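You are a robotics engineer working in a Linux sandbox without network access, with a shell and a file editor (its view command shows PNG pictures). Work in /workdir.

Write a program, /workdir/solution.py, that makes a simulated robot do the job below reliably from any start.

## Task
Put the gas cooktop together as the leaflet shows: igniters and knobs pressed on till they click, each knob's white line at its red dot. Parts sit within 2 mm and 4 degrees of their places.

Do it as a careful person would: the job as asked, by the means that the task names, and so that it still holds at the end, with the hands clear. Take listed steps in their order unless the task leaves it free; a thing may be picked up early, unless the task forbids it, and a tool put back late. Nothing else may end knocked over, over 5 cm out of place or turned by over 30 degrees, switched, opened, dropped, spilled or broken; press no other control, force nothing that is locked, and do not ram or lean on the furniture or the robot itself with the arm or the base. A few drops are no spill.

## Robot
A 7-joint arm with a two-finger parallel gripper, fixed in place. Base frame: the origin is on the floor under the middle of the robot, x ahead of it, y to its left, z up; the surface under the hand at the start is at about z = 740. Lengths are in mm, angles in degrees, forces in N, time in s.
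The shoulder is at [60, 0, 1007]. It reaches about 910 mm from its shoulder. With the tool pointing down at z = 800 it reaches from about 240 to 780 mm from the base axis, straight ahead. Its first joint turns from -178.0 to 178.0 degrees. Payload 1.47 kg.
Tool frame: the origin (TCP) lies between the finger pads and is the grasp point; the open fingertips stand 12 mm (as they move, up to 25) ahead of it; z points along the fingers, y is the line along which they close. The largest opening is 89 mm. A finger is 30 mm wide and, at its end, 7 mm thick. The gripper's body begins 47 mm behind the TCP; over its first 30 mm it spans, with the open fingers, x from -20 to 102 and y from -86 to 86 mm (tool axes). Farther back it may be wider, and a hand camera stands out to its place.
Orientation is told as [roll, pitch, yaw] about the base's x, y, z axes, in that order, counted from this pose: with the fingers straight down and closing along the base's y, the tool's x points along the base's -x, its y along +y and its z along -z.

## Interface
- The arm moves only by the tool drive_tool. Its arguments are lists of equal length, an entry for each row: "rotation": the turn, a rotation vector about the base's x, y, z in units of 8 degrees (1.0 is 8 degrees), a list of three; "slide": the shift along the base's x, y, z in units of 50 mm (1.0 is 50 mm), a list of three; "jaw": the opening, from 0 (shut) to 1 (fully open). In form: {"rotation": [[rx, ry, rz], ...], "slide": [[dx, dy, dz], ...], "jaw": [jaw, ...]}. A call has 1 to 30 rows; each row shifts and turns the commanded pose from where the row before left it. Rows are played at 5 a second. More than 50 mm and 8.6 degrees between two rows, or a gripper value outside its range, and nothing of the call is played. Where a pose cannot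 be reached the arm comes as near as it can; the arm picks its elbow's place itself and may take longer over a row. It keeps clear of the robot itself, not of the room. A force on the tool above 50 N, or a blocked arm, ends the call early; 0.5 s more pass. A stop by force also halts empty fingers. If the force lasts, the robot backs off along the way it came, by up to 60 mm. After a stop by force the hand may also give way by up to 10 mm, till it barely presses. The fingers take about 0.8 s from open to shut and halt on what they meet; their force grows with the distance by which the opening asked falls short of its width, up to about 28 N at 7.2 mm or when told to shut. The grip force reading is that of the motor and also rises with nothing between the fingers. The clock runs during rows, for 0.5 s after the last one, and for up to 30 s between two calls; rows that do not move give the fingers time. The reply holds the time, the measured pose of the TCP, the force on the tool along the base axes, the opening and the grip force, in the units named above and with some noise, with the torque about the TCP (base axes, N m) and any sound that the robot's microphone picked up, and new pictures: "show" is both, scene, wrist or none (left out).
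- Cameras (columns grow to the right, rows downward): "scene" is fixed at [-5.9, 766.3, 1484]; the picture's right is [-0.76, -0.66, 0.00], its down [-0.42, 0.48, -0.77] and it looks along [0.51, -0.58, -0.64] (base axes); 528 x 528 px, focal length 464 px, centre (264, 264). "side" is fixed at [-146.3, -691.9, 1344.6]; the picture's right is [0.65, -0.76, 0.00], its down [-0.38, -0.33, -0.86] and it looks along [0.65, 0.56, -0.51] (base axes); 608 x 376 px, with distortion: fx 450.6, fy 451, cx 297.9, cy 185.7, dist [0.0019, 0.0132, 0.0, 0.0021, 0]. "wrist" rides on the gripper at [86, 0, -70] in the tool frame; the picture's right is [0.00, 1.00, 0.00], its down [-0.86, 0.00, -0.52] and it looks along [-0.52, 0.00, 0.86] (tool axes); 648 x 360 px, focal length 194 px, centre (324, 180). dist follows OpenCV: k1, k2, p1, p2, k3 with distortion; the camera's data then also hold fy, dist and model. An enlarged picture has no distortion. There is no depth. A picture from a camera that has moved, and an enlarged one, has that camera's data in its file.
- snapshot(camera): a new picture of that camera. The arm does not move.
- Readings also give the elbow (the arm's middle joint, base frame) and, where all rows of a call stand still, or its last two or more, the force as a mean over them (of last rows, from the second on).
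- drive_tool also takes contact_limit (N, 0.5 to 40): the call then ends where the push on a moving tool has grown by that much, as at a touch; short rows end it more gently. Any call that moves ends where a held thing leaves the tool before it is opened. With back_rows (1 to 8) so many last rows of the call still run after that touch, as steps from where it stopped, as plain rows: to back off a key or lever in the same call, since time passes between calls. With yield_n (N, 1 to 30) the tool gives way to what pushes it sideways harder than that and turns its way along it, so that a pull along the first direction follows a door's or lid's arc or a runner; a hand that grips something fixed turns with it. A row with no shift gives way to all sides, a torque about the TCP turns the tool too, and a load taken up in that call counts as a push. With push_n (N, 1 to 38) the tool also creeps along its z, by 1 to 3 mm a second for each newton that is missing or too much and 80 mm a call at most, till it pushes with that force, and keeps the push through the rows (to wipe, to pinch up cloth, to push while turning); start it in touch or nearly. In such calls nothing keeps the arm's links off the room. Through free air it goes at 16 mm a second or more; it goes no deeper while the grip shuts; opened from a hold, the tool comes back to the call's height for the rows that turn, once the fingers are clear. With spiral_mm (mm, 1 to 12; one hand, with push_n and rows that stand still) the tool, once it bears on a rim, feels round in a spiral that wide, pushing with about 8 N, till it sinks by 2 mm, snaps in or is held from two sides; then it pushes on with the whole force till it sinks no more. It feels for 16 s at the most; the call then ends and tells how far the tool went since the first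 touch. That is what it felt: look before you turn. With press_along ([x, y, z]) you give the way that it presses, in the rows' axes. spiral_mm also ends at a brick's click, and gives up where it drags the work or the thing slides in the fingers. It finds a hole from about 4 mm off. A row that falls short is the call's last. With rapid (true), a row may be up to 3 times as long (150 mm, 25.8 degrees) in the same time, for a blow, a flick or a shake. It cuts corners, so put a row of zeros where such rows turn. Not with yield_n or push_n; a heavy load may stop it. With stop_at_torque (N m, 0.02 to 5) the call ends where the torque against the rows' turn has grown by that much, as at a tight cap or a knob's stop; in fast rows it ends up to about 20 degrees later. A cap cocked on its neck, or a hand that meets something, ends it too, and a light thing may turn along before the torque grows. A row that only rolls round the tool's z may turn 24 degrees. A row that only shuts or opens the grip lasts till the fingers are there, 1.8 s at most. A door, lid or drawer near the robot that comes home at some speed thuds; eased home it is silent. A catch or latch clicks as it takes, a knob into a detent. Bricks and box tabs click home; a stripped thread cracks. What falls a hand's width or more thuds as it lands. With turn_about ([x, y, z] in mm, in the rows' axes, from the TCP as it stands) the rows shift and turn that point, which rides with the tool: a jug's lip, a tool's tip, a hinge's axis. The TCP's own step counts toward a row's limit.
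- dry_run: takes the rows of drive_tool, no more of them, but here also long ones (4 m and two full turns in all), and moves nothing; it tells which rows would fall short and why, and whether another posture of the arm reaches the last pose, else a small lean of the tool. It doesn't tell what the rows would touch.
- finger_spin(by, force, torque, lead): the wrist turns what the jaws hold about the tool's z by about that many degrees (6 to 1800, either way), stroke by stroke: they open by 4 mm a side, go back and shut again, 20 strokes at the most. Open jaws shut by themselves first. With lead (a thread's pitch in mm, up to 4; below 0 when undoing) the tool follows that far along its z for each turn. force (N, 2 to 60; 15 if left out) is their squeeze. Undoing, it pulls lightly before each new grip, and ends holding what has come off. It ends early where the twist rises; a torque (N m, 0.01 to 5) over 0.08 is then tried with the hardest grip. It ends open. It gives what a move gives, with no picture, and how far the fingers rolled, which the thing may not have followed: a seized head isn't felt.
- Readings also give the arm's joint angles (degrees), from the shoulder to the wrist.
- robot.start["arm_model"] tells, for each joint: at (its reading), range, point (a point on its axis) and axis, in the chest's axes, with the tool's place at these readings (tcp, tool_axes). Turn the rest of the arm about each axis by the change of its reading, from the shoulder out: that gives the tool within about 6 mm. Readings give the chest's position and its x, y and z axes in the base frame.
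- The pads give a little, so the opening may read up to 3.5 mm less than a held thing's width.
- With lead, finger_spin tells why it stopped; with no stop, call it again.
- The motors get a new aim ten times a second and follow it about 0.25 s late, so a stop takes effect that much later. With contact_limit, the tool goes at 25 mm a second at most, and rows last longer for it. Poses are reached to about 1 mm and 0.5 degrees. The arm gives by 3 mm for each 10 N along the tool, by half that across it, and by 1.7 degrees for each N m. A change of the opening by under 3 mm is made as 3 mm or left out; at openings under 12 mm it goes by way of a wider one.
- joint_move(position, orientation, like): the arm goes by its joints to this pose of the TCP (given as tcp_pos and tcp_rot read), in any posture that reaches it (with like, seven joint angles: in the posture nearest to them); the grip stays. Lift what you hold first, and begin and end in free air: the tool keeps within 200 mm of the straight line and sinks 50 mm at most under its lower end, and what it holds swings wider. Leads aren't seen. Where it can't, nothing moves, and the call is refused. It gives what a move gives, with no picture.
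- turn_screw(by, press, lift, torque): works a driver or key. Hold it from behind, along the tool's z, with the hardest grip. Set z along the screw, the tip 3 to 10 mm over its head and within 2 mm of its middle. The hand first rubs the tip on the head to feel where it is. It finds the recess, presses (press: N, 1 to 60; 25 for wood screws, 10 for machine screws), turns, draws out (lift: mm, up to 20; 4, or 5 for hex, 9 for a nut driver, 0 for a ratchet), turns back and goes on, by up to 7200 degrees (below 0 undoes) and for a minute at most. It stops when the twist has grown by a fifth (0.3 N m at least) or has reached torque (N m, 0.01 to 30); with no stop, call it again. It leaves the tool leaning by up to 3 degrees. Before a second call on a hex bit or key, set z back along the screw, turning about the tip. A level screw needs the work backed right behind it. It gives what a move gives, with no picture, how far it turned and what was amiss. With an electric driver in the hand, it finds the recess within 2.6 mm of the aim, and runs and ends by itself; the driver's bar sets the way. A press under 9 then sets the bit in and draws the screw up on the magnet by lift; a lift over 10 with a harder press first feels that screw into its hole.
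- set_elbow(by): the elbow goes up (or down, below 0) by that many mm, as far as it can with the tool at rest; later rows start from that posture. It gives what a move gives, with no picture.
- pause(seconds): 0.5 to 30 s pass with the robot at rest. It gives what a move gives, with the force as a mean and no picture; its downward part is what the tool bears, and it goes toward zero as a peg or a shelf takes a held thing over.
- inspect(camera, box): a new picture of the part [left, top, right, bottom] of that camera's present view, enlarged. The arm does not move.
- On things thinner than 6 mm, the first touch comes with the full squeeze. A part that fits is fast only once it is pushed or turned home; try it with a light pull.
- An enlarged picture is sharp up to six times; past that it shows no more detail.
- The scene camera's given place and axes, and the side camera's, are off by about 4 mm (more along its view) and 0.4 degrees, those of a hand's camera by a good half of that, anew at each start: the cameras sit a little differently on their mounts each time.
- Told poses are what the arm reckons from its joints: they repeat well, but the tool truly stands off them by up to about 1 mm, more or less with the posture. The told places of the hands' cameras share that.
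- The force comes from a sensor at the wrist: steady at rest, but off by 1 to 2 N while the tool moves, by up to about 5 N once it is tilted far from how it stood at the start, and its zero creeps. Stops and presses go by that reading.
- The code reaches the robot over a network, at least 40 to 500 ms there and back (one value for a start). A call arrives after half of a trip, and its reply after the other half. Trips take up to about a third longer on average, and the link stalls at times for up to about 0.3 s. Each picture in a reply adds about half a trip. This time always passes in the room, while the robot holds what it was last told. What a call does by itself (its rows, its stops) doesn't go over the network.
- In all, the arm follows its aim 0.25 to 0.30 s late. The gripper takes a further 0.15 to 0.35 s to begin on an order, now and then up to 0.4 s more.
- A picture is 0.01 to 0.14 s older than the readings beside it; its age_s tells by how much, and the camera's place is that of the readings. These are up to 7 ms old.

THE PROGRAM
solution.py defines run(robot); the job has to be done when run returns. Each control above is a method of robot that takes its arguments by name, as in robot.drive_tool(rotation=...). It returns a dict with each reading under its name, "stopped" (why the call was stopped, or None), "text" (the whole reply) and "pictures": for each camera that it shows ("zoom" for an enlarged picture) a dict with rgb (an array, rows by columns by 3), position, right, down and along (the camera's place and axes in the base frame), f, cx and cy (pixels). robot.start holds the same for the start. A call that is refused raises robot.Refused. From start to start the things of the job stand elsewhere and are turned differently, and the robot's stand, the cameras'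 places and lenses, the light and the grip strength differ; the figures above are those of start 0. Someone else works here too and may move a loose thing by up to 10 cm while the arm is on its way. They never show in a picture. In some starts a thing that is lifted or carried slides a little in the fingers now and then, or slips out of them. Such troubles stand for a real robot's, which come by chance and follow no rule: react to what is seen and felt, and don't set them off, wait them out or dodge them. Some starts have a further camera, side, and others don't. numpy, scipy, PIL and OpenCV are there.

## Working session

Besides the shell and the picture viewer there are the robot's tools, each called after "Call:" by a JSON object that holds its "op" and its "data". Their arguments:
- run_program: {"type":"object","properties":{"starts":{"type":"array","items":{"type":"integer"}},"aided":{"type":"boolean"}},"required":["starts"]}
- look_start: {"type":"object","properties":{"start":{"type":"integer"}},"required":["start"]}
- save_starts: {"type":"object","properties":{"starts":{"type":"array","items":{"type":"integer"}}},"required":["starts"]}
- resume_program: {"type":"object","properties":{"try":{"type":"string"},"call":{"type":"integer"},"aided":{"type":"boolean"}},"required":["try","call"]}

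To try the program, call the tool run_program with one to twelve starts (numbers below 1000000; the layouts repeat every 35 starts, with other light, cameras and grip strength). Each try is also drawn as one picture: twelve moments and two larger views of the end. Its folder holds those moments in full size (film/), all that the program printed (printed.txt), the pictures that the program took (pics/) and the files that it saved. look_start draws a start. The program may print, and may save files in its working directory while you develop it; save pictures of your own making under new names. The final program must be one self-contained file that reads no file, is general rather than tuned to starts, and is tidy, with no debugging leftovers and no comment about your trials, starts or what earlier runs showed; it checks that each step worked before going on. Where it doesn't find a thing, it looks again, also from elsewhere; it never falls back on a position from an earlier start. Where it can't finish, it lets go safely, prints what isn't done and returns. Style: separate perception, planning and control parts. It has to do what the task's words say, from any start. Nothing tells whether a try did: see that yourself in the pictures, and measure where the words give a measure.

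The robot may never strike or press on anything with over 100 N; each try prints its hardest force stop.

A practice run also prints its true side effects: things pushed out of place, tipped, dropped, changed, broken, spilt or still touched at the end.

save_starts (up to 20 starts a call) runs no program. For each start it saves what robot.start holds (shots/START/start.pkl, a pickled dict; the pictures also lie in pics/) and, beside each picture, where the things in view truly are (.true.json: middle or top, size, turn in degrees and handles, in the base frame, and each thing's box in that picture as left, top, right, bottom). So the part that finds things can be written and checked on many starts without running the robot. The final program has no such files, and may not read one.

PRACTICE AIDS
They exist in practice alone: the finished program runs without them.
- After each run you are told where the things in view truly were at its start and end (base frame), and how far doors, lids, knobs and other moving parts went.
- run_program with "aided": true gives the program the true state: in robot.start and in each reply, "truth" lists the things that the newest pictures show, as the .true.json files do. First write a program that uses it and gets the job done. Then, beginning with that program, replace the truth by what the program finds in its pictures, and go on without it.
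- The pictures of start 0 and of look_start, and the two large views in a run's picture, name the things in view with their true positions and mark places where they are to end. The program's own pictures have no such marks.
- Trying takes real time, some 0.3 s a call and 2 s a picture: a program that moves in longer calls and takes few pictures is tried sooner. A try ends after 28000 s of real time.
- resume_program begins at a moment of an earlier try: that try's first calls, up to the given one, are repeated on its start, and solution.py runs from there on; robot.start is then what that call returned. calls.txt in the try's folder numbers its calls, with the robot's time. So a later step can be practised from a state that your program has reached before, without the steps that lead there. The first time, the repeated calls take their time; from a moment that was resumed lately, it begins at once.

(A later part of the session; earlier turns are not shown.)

```bash
cd /workdir; cat src/52_planning.py
```

```text
@dataclass
class Grip:
    """A way to hold a part."""

    tool: np.ndarray        # the tool's pose in the part's frame
    width: float
    cost: float = 0.0


@dataclass
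class Handling:
    """A grip, and where the part is taken and put with it."""

    grip: Grip
    opening: float
    start: np.ndarray
    goal: np.ndarray
    cost: float

    @property
    def tool(self):
        return self.start @ self.grip.tool

    @property
    def back(self):
        """The way by which the hand comes in: along its fingers, unless they lie nearly level."""
        return -self.tool[:3, 2] if lean_of(self.tool) > 128 else UP


def fingertips_at(point, rotation, width):
    return pose(point - fingertip(width) * rotation[:, 2], rotation)


def upright_grips(kind, exact):
    """The grips on a part that stands as it is fitted. A knob taken by its skirt may turn, so that is not exact."""
    if kind is SUPPORT:
        return [Grip(fingertips_at([0.15 * lean - 46, 0, kind.grip_level - 0.1 * lean], hand_down(0, lean), 6),
                     6, (lean / 25) ** 2) for lean in (0, 10, 18, 25, 32, 40)]

    def grips(sides, width, level, lowest, cost):
        for side, lean, offset in itertools.product(sides, (0, 10, 20), (0, -4, 4, -8, 8, -12)):
            height = max(level, lowest + PAD_HALF_WIDTH * math.sin(math.radians(lean)))
            yield Grip(fingertips_at(offset * towards(side) + height * UP, hand_down(side, lean), width), width,
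                       cost + (lean / 9) ** 2 + (offset / 5) ** 2)

    every_side = np.arange(0, 360, 7.5)
    if kind is KNOB:
        by_skirt = [] if exact else grips(every_side, 38, 3, 1.5, 3)
        return [*grips((0, 180), kind.width, kind.grip_level, 15, 0), *by_skirt]
    lowest = 5.5 if kind in BASES.values() else 9 if kind is IGNITER else 1.2
    return list(grips(every_side if kind.period else [0], kind.width, kind.grip_level, lowest, 0))


def dragging_grips():
    """The grips near a pan support's corners, which do to slide it but not to lift it."""
    return [Grip(fingertips_at(np.array([x, 0.25 * lean - 45, 19]), hand_down(90, lean), 6), 6, (lean / 25) ** 2)
            for x in (-76.5, 76.5) for lean in (0, 10, 20, 30, 40)]


def rim_touches(kind):
    """Where the shut fingers stand just outside a burner base's rim, between the arms of its pan support."""
    return [Grip(fingertips_at((kind.rings[0][0] + 10) * towards(side) + UP, hand_down(side + across), 0), 0)
            for side in (45, 135, 225, 315) for across in (-90, 90)]


def lying_grips(edge):
    """The grips from above on a lying igniter: by its sides, by its ends, or askew, so that the pads turn it.

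    `edge` is the heading of the plate's edges, counted from that of the igniter's plug.
    """
    frame, grips = lying(4.5 * UP, 0), []
    skin = apply(frame, IGNITER.shape.skin)
    sides = np.r_[np.arange(0, 360, 90), edge + np.arange(0, 360, 15)]
    for side, along, lean in itertools.product(sides, np.linspace(-13.2, 13.2, 13), (0, 8)):
        across, askew = towards(side + 90), abs(wrap(side, 180))
        low, high = (skin @ across).min(), (skin @ across).max()
        point = along * towards(side) + (low + high) / 2 * across + PAD_HALF_WIDTH * math.sin(math.radians(lean)) * UP
        cost = np.interp(askew, (0, 60, 90), (0, 8, 4)) + (along / 7) ** 2 * (1 + askew / 45) + lean
        grips.append(Grip(inverse(frame) @ fingertips_at(point, hand_down(side, lean), high - low), high - low, cost))
    return grips


def raising_grip():
    """The slanted grip on a lying igniter, with a corner of the pads, that lets a quarter turn stand it up."""
    rotation = hand_down(0, 60)
    corner = np.array([-3.0, 0, 0])
    return Grip(inverse(lying(4.5 * UP, 0)) @ fingertips_at(corner + PAD_HALF_WIDTH * rotation[:, 0], rotation, 9), 9)


def righting_grip(kind):
    """The slanted grip on a part that lies on its face, and the frame from which it tips over right way up."""
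    rotation = hand_down(0, 62)
    grip = Grip(fingertips_at([3.5, 0, 1] + PAD_HALF_WIDTH * rotation[:, 0], rotation, kind.width), kind.width)
    tool = pose((0, 0, 0), hand_down(0, -50))
    tipped = tool @ inverse(grip.tool)
    points = np.r_[apply(tipped, kind.shape.skin), apply(tool, hand_shape(round(kind.width)).skin)]
    return grip, shifted(tipped, np.r_[-apply(tipped, kind.shape.middle)[:2] - [20, 0], 4 - points[:, 2].min()])


def held_frame(thing, grip, tool, opening):
    """A part's frame in that of the tool, once the fingers have centred it and, if it lay askew, turned it."""
    frame, centre = thing.frame, grip.tool[:3, 3] * UP
    if thing.lies:
        centre = CERAMIC_MIDDLE * UP
        if opening < IGNITER.width + 1.5:
            askew = wrap(heading(tool[:3, 1]) + 90 - heading(frame[:3, 2]), 180)
            frame = moved(frame, np.r_[0, 0, 0, askew * UP], centre)
    frame = inverse(tool) @ frame
    return shifted(frame, apply(frame, centre) * [0, -1, 0])


def levelling(frame, tool, opening):
    """The frames in the tool through which a part that hangs aslant pivots between the pads till it is level."""
    up, axis = tool[2, :3], frame[:3, 2]
    angle = math.degrees(math.atan2(np.cross(axis, up)[1], axis @ up))
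    pads = apply(inverse(frame), between_pads(opening))
    return [moved(frame, np.array([0, 0, 0, 0, step, 0]), pads) for step in ticks(0, angle, 5)]


def alike_frames(kind, frame, yaw):
    """All the frames in which an upright part is the same as in this one; a round part's are counted from a yaw."""
    turns = np.arange(0, 360, kind.period) if kind.period else yaw - yaw_of(frame) + np.arange(0, 360, 10)
    return [frame @ upright((0, 0, 0), angle) for angle in turns]


class Planner:
    """Chooses grips and places. It shuns the poses of the tool at which something went wrong."""

    LEAST_ROOM = 0.9
    FINGER_GAPS = (1.6, 2.5, 4, 6)

    def __init__(self, kinematics, world):
        self.kinematics, self.world, self.shunned = kinematics, world, []

    def clearance(self, tool, opening, obstacles, enough):
        """The least distance between the hand and the obstacles. The bench and the plate's top may be touched."""
        skin = apply(tool, hand_shape(round(opening)).skin)
        least = enough if skin[:, 2].min() > self.world.bench - 1 else 0.0
        for shape, back, top in obstacles:
            low = skin[skin[:, 2] < top + (-1 if shape is PLATE else least)]
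            if len(low) and least > self.LEAST_ROOM:
                least = min(least, shape.distance(apply(back, low), least).min())
        return least

    def obstacles(self, frames, without):
        """The bodies near some frames, the nearest first, as (shape, inverse frame, height of the top)."""
        places = np.array([frame[:3, 3] for frame in frames])
        near = []
        for shape, frame in self.world.bodies(without):
            skin = apply(frame, shape.skin)
            distance = np.linalg.norm(skin[::7, None] - np.unique(places.round(), axis=0), axis=-1).min()
            if distance < 200:
                near.append((distance, (shape, inverse(frame), skin[:, 2].max())))
        return [obstacle for _, obstacle in sorted(near, key=lambda found: found[0])]

    def dislike(self, tool):
        changes = [change_between(tool, other) for other in self.shunned]
        return 5 * sum(np.linalg.norm(c[:3]) < 15 and np.linalg.norm(c[3:]) < 25 for c in changes)

    def stand(self, grip, frames, gaps, obstacles):
        """The best of the part's frames for a grip, as (cost, opening, frame); `gaps` are per finger."""
        kinematics, best = self.kinematics, (np.inf, None, None)
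        for frame in sorted(frames, key=lambda f: abs(kinematics.roll(f @ grip.tool))):
            tool = frame @ grip.tool
            roll_cost = (kinematics.roll(tool) / 150) ** 2
            if roll_cost >= best[0]:
                break
            room, opening = self.LEAST_ROOM, None
            for gap in gaps:
                left = self.clearance(tool, grip.width + 2 * gap, obstacles, gap)
                if left <= room:
                    break
                room, opening = left, grip.width + 2 * gap
            cost = roll_cost + self.dislike(tool) + 12 / room - 12 / max(gaps) if opening else np.inf
            if cost < best[0]:
                cost += max(kinematics.strain(tool), kinematics.strain(shifted(tool, 120 * UP)))
            if cost < best[0]:
                best = cost, opening, frame
        return best

    def setting(self, load, opening, frames):
        """The best of some frames in which to set down a part that is already held; or None."""
        return self.stand(Grip(inverse(load.frame), opening), frames, (3,), self.obstacles(frames, None))[2]

    def handling(self, thing, grips, goals):
        """The easiest way to take a thing and put it in one of the goals, or None."""
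        best, least = None, np.inf
        starts = [thing.frame] if thing.lies else alike_frames(thing.kind, thing.frame, yaw_of(self.world.cooktop))
        at_start, at_goal = self.obstacles(starts, thing), self.obstacles(goals, thing)
        for grip in sorted(grips, key=lambda g: g.cost):
            if grip.cost >= least:
                break
            take_cost, opening, start = self.stand(grip, starts, self.FINGER_GAPS, at_start)
            if grip.cost + take_cost >= least:
                continue
            put_cost, _, goal = self.stand(grip, goals, (3,), at_goal)
            if grip.cost + put_cost + take_cost < least:
                least = grip.cost + put_cost + take_cost
                best = Handling(grip, opening, start, goal, least)
        return best

    def reaching(self, thing, frame, grips):
        """The easiest way to grip a thing that stands in a frame and is not to be lifted; or None."""
        frames, handlings = alike_frames(thing.kind, frame, yaw_of(self.world.cooktop)), []
        obstacles = self.obstacles(frames, thing)
        for grip in sorted(grips, key=lambda g: g.cost):
            if all(grip.cost < handling.cost for handling in handlings):
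                cost, opening, start = self.stand(grip, frames, self.FINGER_GAPS[2:], obstacles)
                handlings += [Handling(grip, opening, start, start, grip.cost + cost)] if cost < np.inf else []
        return min(handlings, key=lambda handling: handling.cost, default=None)

    def drawing_near(self, thing):
        """The free slide over the bench that brings a thing nearest to the robot; or None."""
        world, radius = self.world, thing.kind.shape.radius
        skin = apply(thing.frame, thing.kind.shape.skin)
        shifts = [length * towards(yaw_of(world.cooktop) + side)
                  for length in (120, 80, 40) for side in range(100, 261, 20)]
        for shift in sorted(shifts, key=lambda s: flat_distance(thing.middle + s, self.kinematics.shoulder)):
            x, y, _ = apply(inverse(world.cooktop), thing.middle + shift)
            if (x > radius - BENCH_FRONT and abs(y) < BENCH_HALF - radius
                    and all(world.gaps(skin + part, thing).min() > 4 for part in ticks(shift / 8, shift, 15))):
                return shift
        return None

    def uncovering(self, thing):
        """Where the shut fingers stand, and how far they shove the cooktop, to bring a thing out from under its edge.

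        The shove ends short of the leaflet. Gives None if the thing is not there, or if there is no room.
        """
        world, out = self.world, self.world.away_from_plate(thing.middle)
        if world.floor_under(thing.middle) > world.bench or world.beyond_plate(thing.middle) > 0:
            return None
        skin = apply(world.cooktop, PLATE.skin)
        gaps = [LEAFLET.distance(apply(inverse(world.leaflet), skin - length * out), 3.0).min() for length in range(16)]
        length = sum(gap > 1 for gap in gaps) - 1
        beside = np.abs(out @ world.cooktop[:3, :2]) @ PLATE_HALF + PAD_HALF_WIDTH + 6
        for aside in (0, 20, -20, 40, -40) if length > 3 else ():
            point = world.cooktop[:3, 3] + beside * out + aside * np.cross(UP, out) - 11 * UP
            tools = [fingertips_at(point, hand_down(heading(out) + side), 0) for side in (0, 180)]
            if (tool := self.stand(Grip(np.eye(4), 0), tools, (3,), self.obstacles(tools, None))[2]) is not None:
                return tool, -length * out
        return None

    def fitting(self, thing, goal):
        """How to bring a part straight to its place, or, if it lies on its face, to where it falls right; or None."""
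        if thing.kind.righted:
            grip, tipped = righting_grip(thing.kind)
            places = self.parking_places(thing, 35)
            return self.handling(thing, [grip], [place @ tipped for place in places]) if places else None
        if thing.lies and self.world.floor_under(thing.middle) == self.world.bench:
            return None
        grips = [raising_grip()] if thing.lies else upright_grips(thing.kind, exact=True)
        return self.handling(thing, grips, alike_frames(thing.kind, goal, yaw_of(goal)))

    def parking_places(self, thing, room=12):
        """Frames in which a part may be set down clear of all else: an igniter on the plate, others on the bench."""
        world, reach = self.world, thing.kind.shape.radius + room
        if thing.kind is IGNITER:
            spots, turns = FREE_SPOTS, [lying(4.5 * UP, side) for side in (-90, 90)]
        else:
            xs, ys = ticks(reach + 8 - BENCH_FRONT, 150, 25), ticks(reach - BENCH_HALF, BENCH_HALF - reach, 25)
            spots = [np.array([x, y, -COOKTOP_HEIGHT]) for x in xs for y in ys]
            spots.sort(key=lambda spot: flat_distance(apply(world.cooktop, spot), thing.middle))
            spots = [spot for spot in spots if flat_distance(apply(world.cooktop, spot), thing.middle) > reach + 58
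                     and world.beyond_plate(apply(world.cooktop, spot)) > reach + 13]
            turns = [upright((0, 0, 0), yaw) for yaw in ((-90, 90) if thing.kind is KNOB else range(0, 360, 30))]
        disc = annulus(0, reach, 3)
        free = (spot for spot in spots if world.gaps(apply(world.cooktop, spot + disc), thing).min() > 2.5)
        return [world.cooktop @ shifted(frame, spot) for spot in itertools.islice(free, 1) for frame in turns]

    def parking(self, thing):
        """How to bring a part to a free place, where it can be gripped anew; or None."""
        edge = yaw_of(self.world.cooktop) - heading(-thing.frame[:3, 2])
        grips = lying_grips(edge) if thing.lies else upright_grips(thing.kind, exact=False)
        places = self.parking_places(thing)
        return self.handling(thing, grips, places) if places else None

    def in_the_way(self, thing):
        """The nearest of the loose parts around a thing that can be moved; or None."""
        others = [other for other in self.world.loose
                  if other is not thing and other.kind is not HOLDER and thing.gap_to(other) < 50]
        return next(filter(self.parking, sorted(others, key=thing.gap_to)), None)

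    def way_out(self, tool, skin, back):
        """Poses that bring the points that ride with the tool out from under the plate's edge."""
        world, points = self.world, apply(tool, skin)
        headroom = world.cooktop[2, 3] - PLATE_THICKNESS - points[:, 2]
        under = (world.beyond_plate(points) < 4) & (headroom > 0)
        if not under.any():
            return []
        raised = shifted(tool, np.clip(headroom[under].min() - 3, 1.5, 20) * back)
        depth = 4 - world.beyond_plate(apply(raised, skin[under])).min()
        return [raised, shifted(raised, max(depth, 0) * world.away_from_plate(points[under].mean(0)))]


class Room:
    """The free space: within reach, off the leaflet, and over the low things with a margin."""

    CELL, REACH = 5.0, 1200.0

    def __init__(self, kinematics, world, margin):
        self.kinematics, self.to_leaflet = kinematics, inverse(world.leaflet)
        self.corners = [apply(world.cooktop, (x, y, 0)) for x in (-100, -20) for y in (-370, -250, 0, 250, 370)]
        self.heights = np.full((round(2 * self.REACH / self.CELL),) * 2, world.bench + 15)
        points = np.concatenate([apply(frame, shape.skin) for shape, frame in world.bodies() if shape is not LEAFLET])
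        np.maximum.at(self.heights, self.cells(points), points[:, 2])
        self.heights = ndimage.grey_dilation(self.heights, size=7) + margin

    def cells(self, points):
        return tuple(np.clip((points[:, :2] + self.REACH) / self.CELL, 0, len(self.heights) - 1).astype(int).T)

    def lift(self, tool, skin):
        """How far the tool must rise, or may sink, for the points that ride with it to be over everything."""
        points = apply(tool, skin)
        return float((self.heights[self.cells(points)] - points[:, 2]).max())

    def trouble(self, tool, skin):
        """Zero for a pose that the arm reaches, well clear of the leaflet."""
        joints = self.kinematics.joints(tool)
        stretch = 30 if joints is None else max(0.0, 28 - joints[3])
        return stretch + 3 * (15 - LEAFLET.distance(apply(self.to_leaflet @ tool, skin), 15.0).min())


def paced(poses, step):
    """A line of poses cut into rows that start and end gently."""
    changes = [change_between(a, b) for a, b in zip(poses, poses[1:])]
    clock = np.cumsum([0] + [max(np.linalg.norm(c[:3]) / step, np.linalg.norm(c[3:]) / 8, 1e-6) for c in changes])
    if clock[-1] < 0.01:
        return []
    pace = np.convolve(np.ones(math.ceil(clock[-1])), np.ones(3))
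    rows = []
    for moment in clock[-1] * np.cumsum(pace) / pace.sum():
        i = min(np.searchsorted(clock, moment, "right"), len(changes)) - 1
        rows.append(moved(poses[i], changes[i] * (moment - clock[i]) / (clock[i + 1] - clock[i])))
    return rows


def plan_track(room, start, goal, skin, via, timing):
    """Poses from over the start to over the goal, no higher than the things on the way make it needful.

    The hand turns between the two shares of the way that `timing` gives. Also tells the track's cost.
    """
    kinematics = room.kinematics
    sides = [heading(frame[:3, 1]) + 90 for frame in (start, goal)]
    leans = [hand_down(side).T @ frame[:3, :3] for side, frame in zip(sides, (start, goal))]
    swing = (wrap(kinematics.azimuth(goal[:3, 3]) - kinematics.azimuth(start[:3, 3]))
             + kinematics.roll(goal) - kinematics.roll(start))
    tip = turn_between(*leans)
    stations = np.array([start[:3, 3], *via, goal[:3, 3]])
    lengths = np.cumsum([0] + [flat_distance(a, b) + 1e-3 for a, b in zip(stations, stations[1:])])
    count = math.ceil(max(lengths[-1] / 12, (abs(swing) + np.linalg.norm(tip)) / 5 / np.ptp(timing))) + 1
    shares = np.linspace(0, 1, count)
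    places = np.c_[np.array([np.interp(shares * lengths[-1], lengths, stations[:, i]) for i in (0, 1)]).T,
                   start[2, 3] + shares * (goal[2, 3] - start[2, 3])]
    poses = [pose(place, hand_down(sides[0] + turned * swing) @ turn(turned * tip) @ leans[0])
             for place, turned in zip(places, np.interp(shares, timing, (0, 1)))]
    needed = ndimage.maximum_filter1d([p[2, 3] + room.lift(p, skin) for p in poses], 5)
    heights = np.maximum((needed - 8 * np.abs(np.arange(count) - np.arange(count)[:, None])).max(1), places[:, 2])
    nearest = min(flat_distance(place, kinematics.shoulder) for place in places)
    cost = lengths[-1] + 4 * heights.max() + 20 * max(0, 230 - nearest)
    return [shifted(p, (height - p[2, 3]) * UP) for p, height in zip(poses, heights)], cost


def best_track(room, start, goal, skin):
    """The cheapest track that is free of trouble, or else the one with the least."""
    tried = []
    for timing in ((0, 1), (0.4, 1), (0, 0.5)):
        tracks = [plan_track(room, start, goal, skin, via, timing) for via in [[]] + [[c] for c in room.corners]]
        for track, _ in sorted(tracks, key=lambda found: found[1]):
            tried.append((sum(room.trouble(p, skin) for p in track[:0:-3]), track))
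            if tried[-1][0] == 0:
                return track
    #DBG say('    troubled route',round(min(t[0] for t in tried),1))
    return min(tried, key=lambda found: found[0])[1]


def plan_route(room, start, goal, skin, step):
    """Legs of rows that go up, across and down; `skin` holds the points of the hand and its load."""
    track = best_track(room, start, goal, skin)
    swing = sum(np.linalg.norm(change_between(a, b)[3:]) for a, b in zip(track, track[1:]))
    cuts = np.linspace(0, len(track) - 1, math.ceil(max(len(track) / 35, swing / 70)) + 1).astype(int)
    legs = [paced(track[first:last + 1], step) for first, last in zip(cuts, cuts[1:])]
    return [paced([start, track[0]], step / 2) + legs[0], *legs[1:], paced([track[-1], goal], step / 2)]
```

```bash
cd /workdir; cat src/60_arm.py src/70_looking.py
```

```text
# ----------------------------------------------------------------------------
# Control: the arm, its fingers and its camera
# ----------------------------------------------------------------------------

class Setback(Exception):
    """A step did not go as planned; it may be tried again."""


class Slipped(Setback):
    """The held thing left the fingers."""


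class Hopeless(Exception):
    """A step cannot be done."""


class Arm:
    """`tool` is the measured pose of the tool and `aim` the commanded one, around which it settles."""

    ROWS_PER_CALL = 30

    def __init__(self, robot):
        self.robot = robot
        self.kinematics = Kinematics(robot.start)
        self.sounds, self.popped, self.slip, self.least_opening = "", False, None, 0.0
        self.note(robot.start)
        self.aim, self.jaw = self.tool, self.opening
        self.weigh()
        self.mount = inverse(self.tool) @ told_camera(robot.start["pictures"]["wrist"])
        self.lens = View(robot.start["pictures"]["wrist"], np.eye(4), self.mount)

    def call(self, control, **arguments):
        try:
            return getattr(self.robot, control)(**arguments)
        except self.robot.Refused as refusal:
            raise Setback(f"{control} was refused: {refusal}") from refusal

    def note(self, reply):
        rotation = Rotation.from_euler("xyz", reply["tcp_rot"], degrees=True).as_matrix() @ FINGERS_DOWN
        self.tool = pose(reply["tcp_pos"], rotation)
        self.opening, self.squeeze = reply["gripper_width"], reply["gripper_force"]
        self.force = np.array(reply["contact_force"], float)
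        self.joints = np.array(reply["joint angles"], float)
        self.stopped, self.rested = reply["stopped"] or "", False
        heard = str(reply.get("heard", ""))
        self.sounds += heard
        self.popped = self.popped or "pop" in heard
        #DBG extra(reply)
        #DBG if self.stopped and 'as was asked' not in self.stopped: say('    STOP',self.stopped)
        if self.least_opening and ("left the tool" in self.stopped or self.opening < self.least_opening):
            self.aim, self.slip, self.least_opening = self.tool, self.tool, 0.0
            raise Slipped("it slipped out of the fingers")

    @property
    def holds(self):
        """Whether the fingers bear on something."""
        return self.squeeze > 4 and self.opening > max(self.jaw + 0.7, 4)

    def play(self, poses, **options):
        """Drive through poses, one a row. Tells whether all of them were played."""
        for first in range(0, len(poses), self.ROWS_PER_CALL):
            line = [self.aim] + poses[first:first + self.ROWS_PER_CALL]
            rows = np.array([change_between(a, b) for a, b in zip(line, line[1:])])
            self.note(self.call("drive_tool", slide=(rows[:, :3] / 50).tolist(), rotation=(rows[:, 3:] / 8).tolist(),
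                                jaw=[self.jaw / WIDEST_OPENING] * len(rows), **options))
            if "on the row's line" in self.stopped:
                way = unit(line[-1][:3, 3] - line[0][:3, 3])
                self.aim = shifted(line[0], way * (way @ (self.tool[:3, 3] - line[0][:3, 3])))
                return False
            self.aim = line[-1]
            miss = change_between(self.tool, self.aim)
            if self.stopped or max(np.linalg.norm(miss[:3]), np.linalg.norm(miss[3:])) > 3 + np.linalg.norm(self.force):
                #DBG say('    SHORT',np.round(miss,1),self.joints,self.force)
                self.aim = self.tool
                return False
        return True

    def follow(self, poses):
        if not self.play(poses):
            raise Setback("the arm did not get where it was sent")

    def glide(self, target, step=12.0):
        self.follow(paced([self.aim, target], step))

    def touch(self, target, limit=3.0, step=0.8):
        """Creep towards a pose. Tells whether something was met on the way."""
        change = change_between(self.aim, target)
        count = max(1, math.ceil(np.linalg.norm(change[:3]) / step))
        return not self.play([moved(self.aim, change * (i + 1) / count) for i in range(count)], contact_limit=limit)

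    @property
    def clicked(self):
        return "snap" in self.sounds or "click" in self.sounds

    @property
    def push(self):
        """The force on the tool since it was last weighed."""
        return self.force - self.weight

    def weigh(self):
        self.weight = self.force

    def press(self, force, depth):
        """Push straight down, giving way sideways, till it clicks, bears that force or has sunk that deep."""
        floor = self.tool[2, 3] - depth
        for _ in range(25):
            if self.clicked or self.push[2] > force - 1 or self.tool[2, 3] < floor:
                return
            sideways = self.push * [1, 1, 0]
            step = unit(sideways) * np.clip(0.3 * (np.linalg.norm(sideways) - 0.7), 0, 1.5)
            step -= np.clip(0.35 * (force - self.push[2]), 1, 3.5) * UP
            self.follow([shifted(self.aim, step / 2), shifted(self.aim, step)])
            #DBG say('   push',np.round(self.tool[:3,3],1),round(self.aim[2,3]-self.tool[2,3],1),self.push,self.sounds)

    def rub(self, radius):
        """Bear lightly on what was met and go once round a circle. Tells whether the tool sank in."""
        centre, height = pose(np.r_[self.aim[:2, 3], self.tool[2, 3] - 2.5], self.aim[:3, :3]), self.tool[2, 3]
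        for angles in np.split(np.arange(0, 360, 30), 2):
            self.follow([shifted(centre, radius * towards(angle)) for angle in angles])
            #DBG say('   rub',radius,np.round((self.tool-centre)[:2,3],1),round(self.tool[2,3]-height,1),self.push)
            if self.tool[2, 3] < height - 1.3:
                self.follow([pose(self.tool[:3, 3], self.aim[:3, :3])])
                return True
        self.follow([centre])
        return False

    def rise(self, height):
        self.play(paced([self.aim, shifted(self.aim, height * UP)], 12))

    def relax(self):
        """Take back the push, so that the hand stays where it is when it lets go."""
        if self.tool[2, 3] - self.aim[2, 3] > 1.5:
            self.glide(pose(self.tool[:3, 3] - 0.7 * UP, self.aim[:3, :3]), 4)

    def rest(self, seconds=0.5):
        self.note(self.call("pause", seconds=seconds))
        self.rested = True

    def set_jaw(self, opening):
        self.jaw = float(np.clip(opening, 0, WIDEST_OPENING))
        self.play([self.aim] * 4)

    def pinch(self, width):
        """Close just firmly on a soft thing, which may prove thinner than it looks. Tells whether it is held."""
        for opening in (width - 3.2, width - 4.6):
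            self.set_jaw(opening)
            #DBG say('  shut',self.opening,self.squeeze)
            if self.holds and self.opening < width + 2:
                return True
            self.set_jaw(width + 3)
        return False

    def go_by_joints(self, target, like=None):
        """Go to a pose, in the plain posture unless another is given. Tells whether there was a way."""
        like = self.kinematics.joints(target) if like is None else like
        if like is None:
            return False
        angles = Rotation.from_matrix(target[:3, :3] @ FINGERS_DOWN).as_euler("xyz", degrees=True)
        try:
            reply = self.call("joint_move", position=target[:3, 3].tolist(), orientation=angles.tolist(),
                              like=like.tolist())
        except Setback:
            #DBG say('    REFUSED',self.joints,like,target[:3,3])
            return False
        self.note(reply)
        self.aim = self.tool if self.stopped else target
        return True

    def straighten(self):
        """Rows let the elbow wander: bring it back to the plain posture, in steps that barely move the tool."""
        start, plain = self.joints, self.kinematics.joints(self.aim)
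        if plain is None or np.abs(plain - start).max() < 20:
            return
        first, middle, last = (self.kinematics.forward(joints)[0][:3, 3] for joints in np.linspace(start, plain, 3))
        steps = math.ceil(math.sqrt(np.linalg.norm(middle - (first + last) / 2) / 4 + 0.1))
        #DBG say('    straighten',start,steps)
        for step in range(1, steps + 1):
            self.go_by_joints(self.aim, start + (plain - start) * step / steps)

    def eye_pose(self, eye, point, camera_side):
        """The tool's pose that has the camera at `eye` with `point` in clear view, above the fingers."""
        ahead = (point - eye) @ towards(camera_side)
        squint = math.degrees(math.acos(self.mount[2, 2]))
        rotation = hand_down(camera_side, math.degrees(math.atan2(ahead, eye[2] - point[2])) + squint - 12)
        return pose(eye - rotation @ self.mount[:3, 3], rotation)

    def look(self, point=None, zoom=1.0):
        """A picture from the hand's camera, enlarged around a point, with the hand masked out."""
        if not self.rested:
            self.rest()
        if zoom <= 1:
            reply = self.call("snapshot", camera="wrist")
        else:
            self.lens.remount(self.tool @ self.mount)
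            size = np.round(self.lens.size / min(zoom, 6))
            corner = np.clip(np.round(self.lens.project(point) - size / 2), 0, self.lens.size - size)
            reply = self.call("inspect", camera="wrist", box=np.r_[corner, corner + size].astype(int).tolist())
        view = View(reply["pictures"]["wrist" if zoom <= 1 else "zoom"], self.tool, self.mount)
        view.mask(hand_shape(round(self.opening)), self.tool)
        #DBG keep(self,view)
        return view


# ----------------------------------------------------------------------------
# Control: looking around
# ----------------------------------------------------------------------------

def locate_cooktop(arm):
    """Look around from high up until the cooktop shows; gives its frame."""
    kinematics, height = arm.kinematics, BENCH_HEIGHT_GUESS + COOKTOP_HEIGHT
    ahead, views = kinematics.azimuth(arm.tool[:3, 3]), []
    for turns in ((-35, 0, 35), (70, 105), (-70, -105)):
        for side in ahead + np.array(turns):
            point = kinematics.shoulder * [1, 1, 0] + 500 * towards(side) + height * UP
            target = arm.eye_pose(point - 60 * towards(side) + 480 * UP, point, side)
            if abs(wrap(side)) < 160 and arm.go_by_joints(target):
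                views.append(arm.look(point, 2))
        for rise in (0, -20, 20, -40, 40):
            frame, score = find_cooktop(views[-3:], height + rise)
            if score > 0.7:
                return fit(views[-3:], FITTINGS, frame, (0, 1, 2, 5), (3, 2, 1.5))
    raise Setback("the cooktop is not to be seen")


def measure_cooktop(arm, cooktop):
    """Feel how high the plate is, then find the camera's mount and the cooktop's frame together."""
    spot, yaw = apply(cooktop, FREE_SPOTS[1]), yaw_of(cooktop)
    above = pose(spot + 110 * UP, hand_down(yaw))
    arm.set_jaw(14)
    if not arm.go_by_joints(shifted(above, 50 * UP)):
        raise Setback("the cooktop is out of reach")
    arm.glide(shifted(above, (fingertip(14) - 95) * UP), 25)
    if not arm.touch(shifted(arm.aim, -35 * UP)):
        raise Setback("the plate is not where it was seen")
    arm.rest()
    cooktop = shifted(cooktop, (arm.tool[2, 3] - fingertip(arm.opening) - cooktop[2, 3]) * UP)
    arm.glide(above, 25)
    views = []
    for roll in (-105, -35, 35, 105):
        rolled = pose(above[:3, 3], hand_down(yaw + roll))
        if not arm.go_by_joints(rolled):
            arm.glide(rolled)
        views.append(arm.look())
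    mount, cooktop = calibrate(views, cooktop, arm.mount)
    #DBG say('CAL',mount[:3,3],cooktop[:3,3],yaw_of(cooktop),edge_match(views, FITTINGS, cooktop))
    if edge_match(views, FITTINGS, cooktop) < 0.78:
        raise Setback("the near pictures of it do not agree")
    arm.mount = mount
    arm.glide(shifted(arm.aim, 80 * UP), 25)
    return cooktop


class Scout:
    """Moves the hand among the things and looks at them, to keep the world up to date."""

    def __init__(self, arm, world):
        self.arm, self.world, self.kinematics = arm, world, arm.kinematics
        self.load = None
        self.leads = {kind: [] for kind in KINDS}
        self.doubts = set()

    def first_doubt(self, topic):
        """A poor picture sets the work on a part back once; after that, touch has to tell."""
        first = topic not in self.doubts
        self.doubts.add(topic)
        return first

    @property
    def skin(self):
        """The points that ride with the tool."""
        arm = self.arm
        skins = [hand_shape(round(opening)).skin[::3] for opening in (arm.opening, max(arm.jaw, arm.opening))]
        return np.concatenate(skins + ([apply(self.load.frame, self.load.kind.shape.skin)] if self.load else []))

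    def travel(self, target):
        arm, room = self.arm, Room(self.kinematics, self.world, 14 + self.load.kind.swing if self.load else 25)
        *legs, descent = plan_route(room, arm.aim, target, self.skin, 24 if self.load else 42)
        for leg in legs:
            arm.follow(leg)
            arm.straighten()
        arm.follow(descent)

    def survey(self, aside=0.0):
        """Look over the whole bench; `aside` shifts the camera, for a fresh angle."""
        arm, yaw = self.arm, yaw_of(self.world.cooktop)
        bench = upright(self.kinematics.shoulder * [1, 1, 0] + self.world.bench * UP, yaw)
        left = [(720, 420, 520), (540, 450, 470), (370, 400, 380)]
        tiles = left + [(370, 0, 370)] + [(x, -y, eye) for x, y, eye in left[::-1]]
        self.travel(pose(apply(bench, (400, 100, 380)), hand_down(yaw)))
        views = []
        for x, y, eye in tiles:
            point = apply(bench, (x, y, 0))
            target = arm.eye_pose(apply(bench, (eye, 0.9 * y + aside, 500)), point, yaw)
            if not arm.go_by_joints(target):
                self.travel(target)
            views.append(arm.look(point, 3))
        self.world.update(views)
        #DBG say('SURVEY',len(self.world.loose),[(t.kind.name,round(t.match,2)) for t in self.world.loose if t.match<0.75])

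    def view_from_above(self, point, height, zoom, slant=np.zeros(3)):
        """Look down at a point; `slant` is how far aside the camera stands for each mm of its height."""
        arm, outward = self.arm, self.kinematics.azimuth(point)
        arm.jaw = arm.jaw if self.load else WIDEST_OPENING
        room, skin, best = Room(self.kinematics, self.world, 40), self.skin, (np.inf, None)
        options = [(abs(roll) / 60 + back / 40 + 8 * (1 - scale), roll, back, scale) for roll in (0, -45, 45, -90, 90)
                   for back in (0, 50, 100, 150, 200) for scale in (1, 0.75)]
        for cost, roll, back, scale in sorted(options):
            if cost < best[0]:
                eye = point + scale * height * (UP + slant) - back * towards(outward)
                target = arm.eye_pose(eye, point, outward + roll)
                target = shifted(target, max(0, room.lift(target, skin)) * UP)
                cost += min(self.kinematics.strain(target), 100) + room.trouble(target, skin)
                best = min(best, (cost, target), key=lambda option: option[0])
        self.travel(best[1])
        return arm.look(point, zoom)

    def slant_past_plate(self, point, radius):
        """The slant from which the plate's edge hides nothing within a radius of a point on the bench."""
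        if self.world.floor_under(point) > self.world.bench:
            return np.zeros(3)
        return np.clip((radius - self.world.beyond_plate(point)) / 28, 0, 0.7) * self.world.away_from_plate(point)

    def search(self, kind, likely, point, height, slant):
        """Look at a point from either side of a slant. Gives a stray part, or None, and the two views."""
        aside = 0.22 * towards(90 + (heading(slant) if slant.any() else self.kinematics.azimuth(point)))
        height += 70 * (kind is SUPPORT)
        views = [self.view_from_above(point, height, 1.7, slant + side * aside) for side in (1, -1)]
        self.refit(views)
        thing = self.world.find_stray(views, kind, point, likely)
        #DBG say('  lead',kind.name,np.round(apply(inverse(self.world.cooktop),point)),height,thing and (np.round(apply(inverse(self.world.cooktop),thing.middle),1),round(lean_of(thing.frame)),round(thing.match,2)))
        return thing, views

    def zoom_on(self, thing):
        distance = np.linalg.norm(thing.middle - apply(self.arm.tool, self.arm.mount[:3, 3]))
        return self.arm.look(thing.middle, max(1.01, 0.85 * distance / (thing.kind.shape.radius + 15)))

    def lose(self, thing):
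        """Note that a part is somewhere near where it was thought to be."""
        for things in (self.world.loose, self.world.fitted):
            if thing in things:
                things.remove(thing)
        fall = max(0, thing.middle[2] - self.world.floor_under(thing.middle) - 50)
        self.leads[thing.kind.part].append(shifted(thing.frame, -fall * UP))

    def clearly_seen(self, view, thing):
        whole = share_seen(view, *thing.body, [(PLATE, self.world.cooktop)])
        return whole > (0.9 if self.world.beyond_plate(thing.middle) > thing.kind.shape.radius else 0.7)

    def follow_lead(self, kind, frame):
        """Search around a frame for a part that was moved, dropped or misplaced; gives it, or None."""
        world, point = self.world, apply(frame, kind.shape.middle)
        on_bench = np.r_[point[:2], world.bench]
        point = np.r_[point[:2], world.floor_under(point)]
        searches = [(point, 250, np.zeros(3)), (point, 380, np.zeros(3))]
        if abs(world.beyond_plate(point)) < 110:
            edge = on_bench - world.beyond_plate(point) * world.away_from_plate(point)
            searches.insert(1, (edge, 230, self.slant_past_plate(edge, OVERHANG)))
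        for point, height, slant in searches:
            thing, views = self.search(kind, frame, point, height, slant)
            if thing and not (height < 300 and all(self.clearly_seen(view, thing) for view in views)):
                slant = self.slant_past_plate(thing.middle, kind.shape.radius)
                thing, _ = self.search(kind, thing.frame, thing.middle, 230, slant)
            if thing:
                world.loose = [old for old in world.loose if old.kind.part is not kind or not thing.overlaps(old)]
                world.loose.append(thing)
                return thing
        return None

    def revisit(self, thing):
        """A fresh, near sighting of a loose part, which may no longer be where it was seen."""
        world, kind = self.world, thing.kind
        if world.floor_under(thing.middle) == world.bench and (thing.lies or lean_of(thing.frame) < 1):
            slant = self.slant_past_plate(thing.middle, kind.shape.radius)
            view = self.view_from_above(thing.middle, *((330, 1.8) if kind is SUPPORT else (250, 2)), slant)
            before = list(world.loose)
            world.update([view])
            seen = [other for other in world.loose if other.kind is kind and other not in before
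                    and flat_distance(other.middle, thing.middle) < 20 and self.clearly_seen(view, other)]
            if seen:
                return max(seen, key=lambda other: other.match)
            world.loose = [other for other in world.loose if other.kind is not kind or other in before
                           or any(flat_distance(other.middle, old.middle) < 20 for old in before if old is not thing)]
        self.lose(thing)
        return self.follow_lead(kind.part, self.leads[kind.part].pop())

    def find(self, kind):
        """A loose part of a kind, freshly seen from close by. The search widens till one shows."""
        for aside, spots in ((0, []), (100, SEARCH_SPOTS), (-100, [])):
            if aside:
                self.survey(aside)
            while self.leads[kind]:
                if thing := self.follow_lead(kind, self.leads[kind].pop()):
                    return thing
            for _ in range(kind.count + 2):
                known = [thing for thing in self.world.loose if thing.kind.part is kind]
                if known and (thing := self.revisit(max(known, key=lambda thing: thing.match))):
                    return thing
            for spot in spots:
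                if thing := self.follow_lead(kind, self.world.cooktop @ pose(spot)):
                    return thing
        raise Hopeless(f"no {kind.name} is to be seen")

    def refit(self, views):
        """Correct the cooktop's frame by near pictures. Tells whether they show it."""
        world = self.world
        frame, match, shown = refit_cooktop(views, world.cooktop, [thing.body for thing in world.fitted])
        #DBG say('  cooktop',round(match,2),shown,np.round(change_between(world.cooktop,frame)[[0,1,2,5]],1))
        if match > 0.5 and shown > 150 * len(views):
            world.move_cooktop(frame)
            return True
        return False

    def sight_cooktop(self):
        """Make sure of the cooktop from where the hand is, or else seek it from higher up."""
        arm, world = self.arm, self.world

        def unloaded(view):
            if self.load:
                view.mask(self.load.kind.shape, view.tool @ self.load.frame)
            return view

        if self.refit([unloaded(arm.look())]):
            return True
        views = [unloaded(self.view_from_above(apply(world.cooktop, at), 280, 1.5)) for at in BURNERS.values()]
        frame, score = find_cooktop(views, world.cooktop[2, 3])
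        #DBG say('  refind',score,change_between(world.cooktop,frame))
        if score > 0.5 and abs(wrap(yaw_of(frame) - yaw_of(world.cooktop))) < 45:
            world.move_cooktop(frame)
        self.refit(views)
        return False

    def sight_load(self):
        """Correct the held part's pose in the hand by a picture. Tells whether it was about as thought."""
        arm, kind = self.arm, self.load.kind
        held = Thing(kind, arm.tool @ self.load.frame)
        view = self.zoom_on(held)
        view.masked[:] = 0
        seen = fit_held(view, kind, held.frame, arm.opening)
        if seen.match < 0.4:
            if self.first_doubt("held"):
                raise Setback("it does not show in the fingers")
            return True
        self.load.frame = inverse(arm.tool) @ seen.frame
        moves = apply(seen.frame, kind.shape.skin) - apply(held.frame, kind.shape.skin)
        return np.linalg.norm(moves, axis=1).max() < 4.5

    def sight_fitted(self, thing, view):
        """A fitted part as a picture shows it, if that is in its place; or else None. A knob may be turned."""
        seen = fit_resting([view], thing.kind, thing.frame, self.world.screens(thing), turn_known=True)
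        #DBG say('  check',round(seen.match,2),np.round(change_between(thing.frame,seen.frame)[[0,1,5]],1))
        return seen if seen.match > 0.55 and (thing.kind is KNOB or is_at(seen, thing.frame)) else None
```

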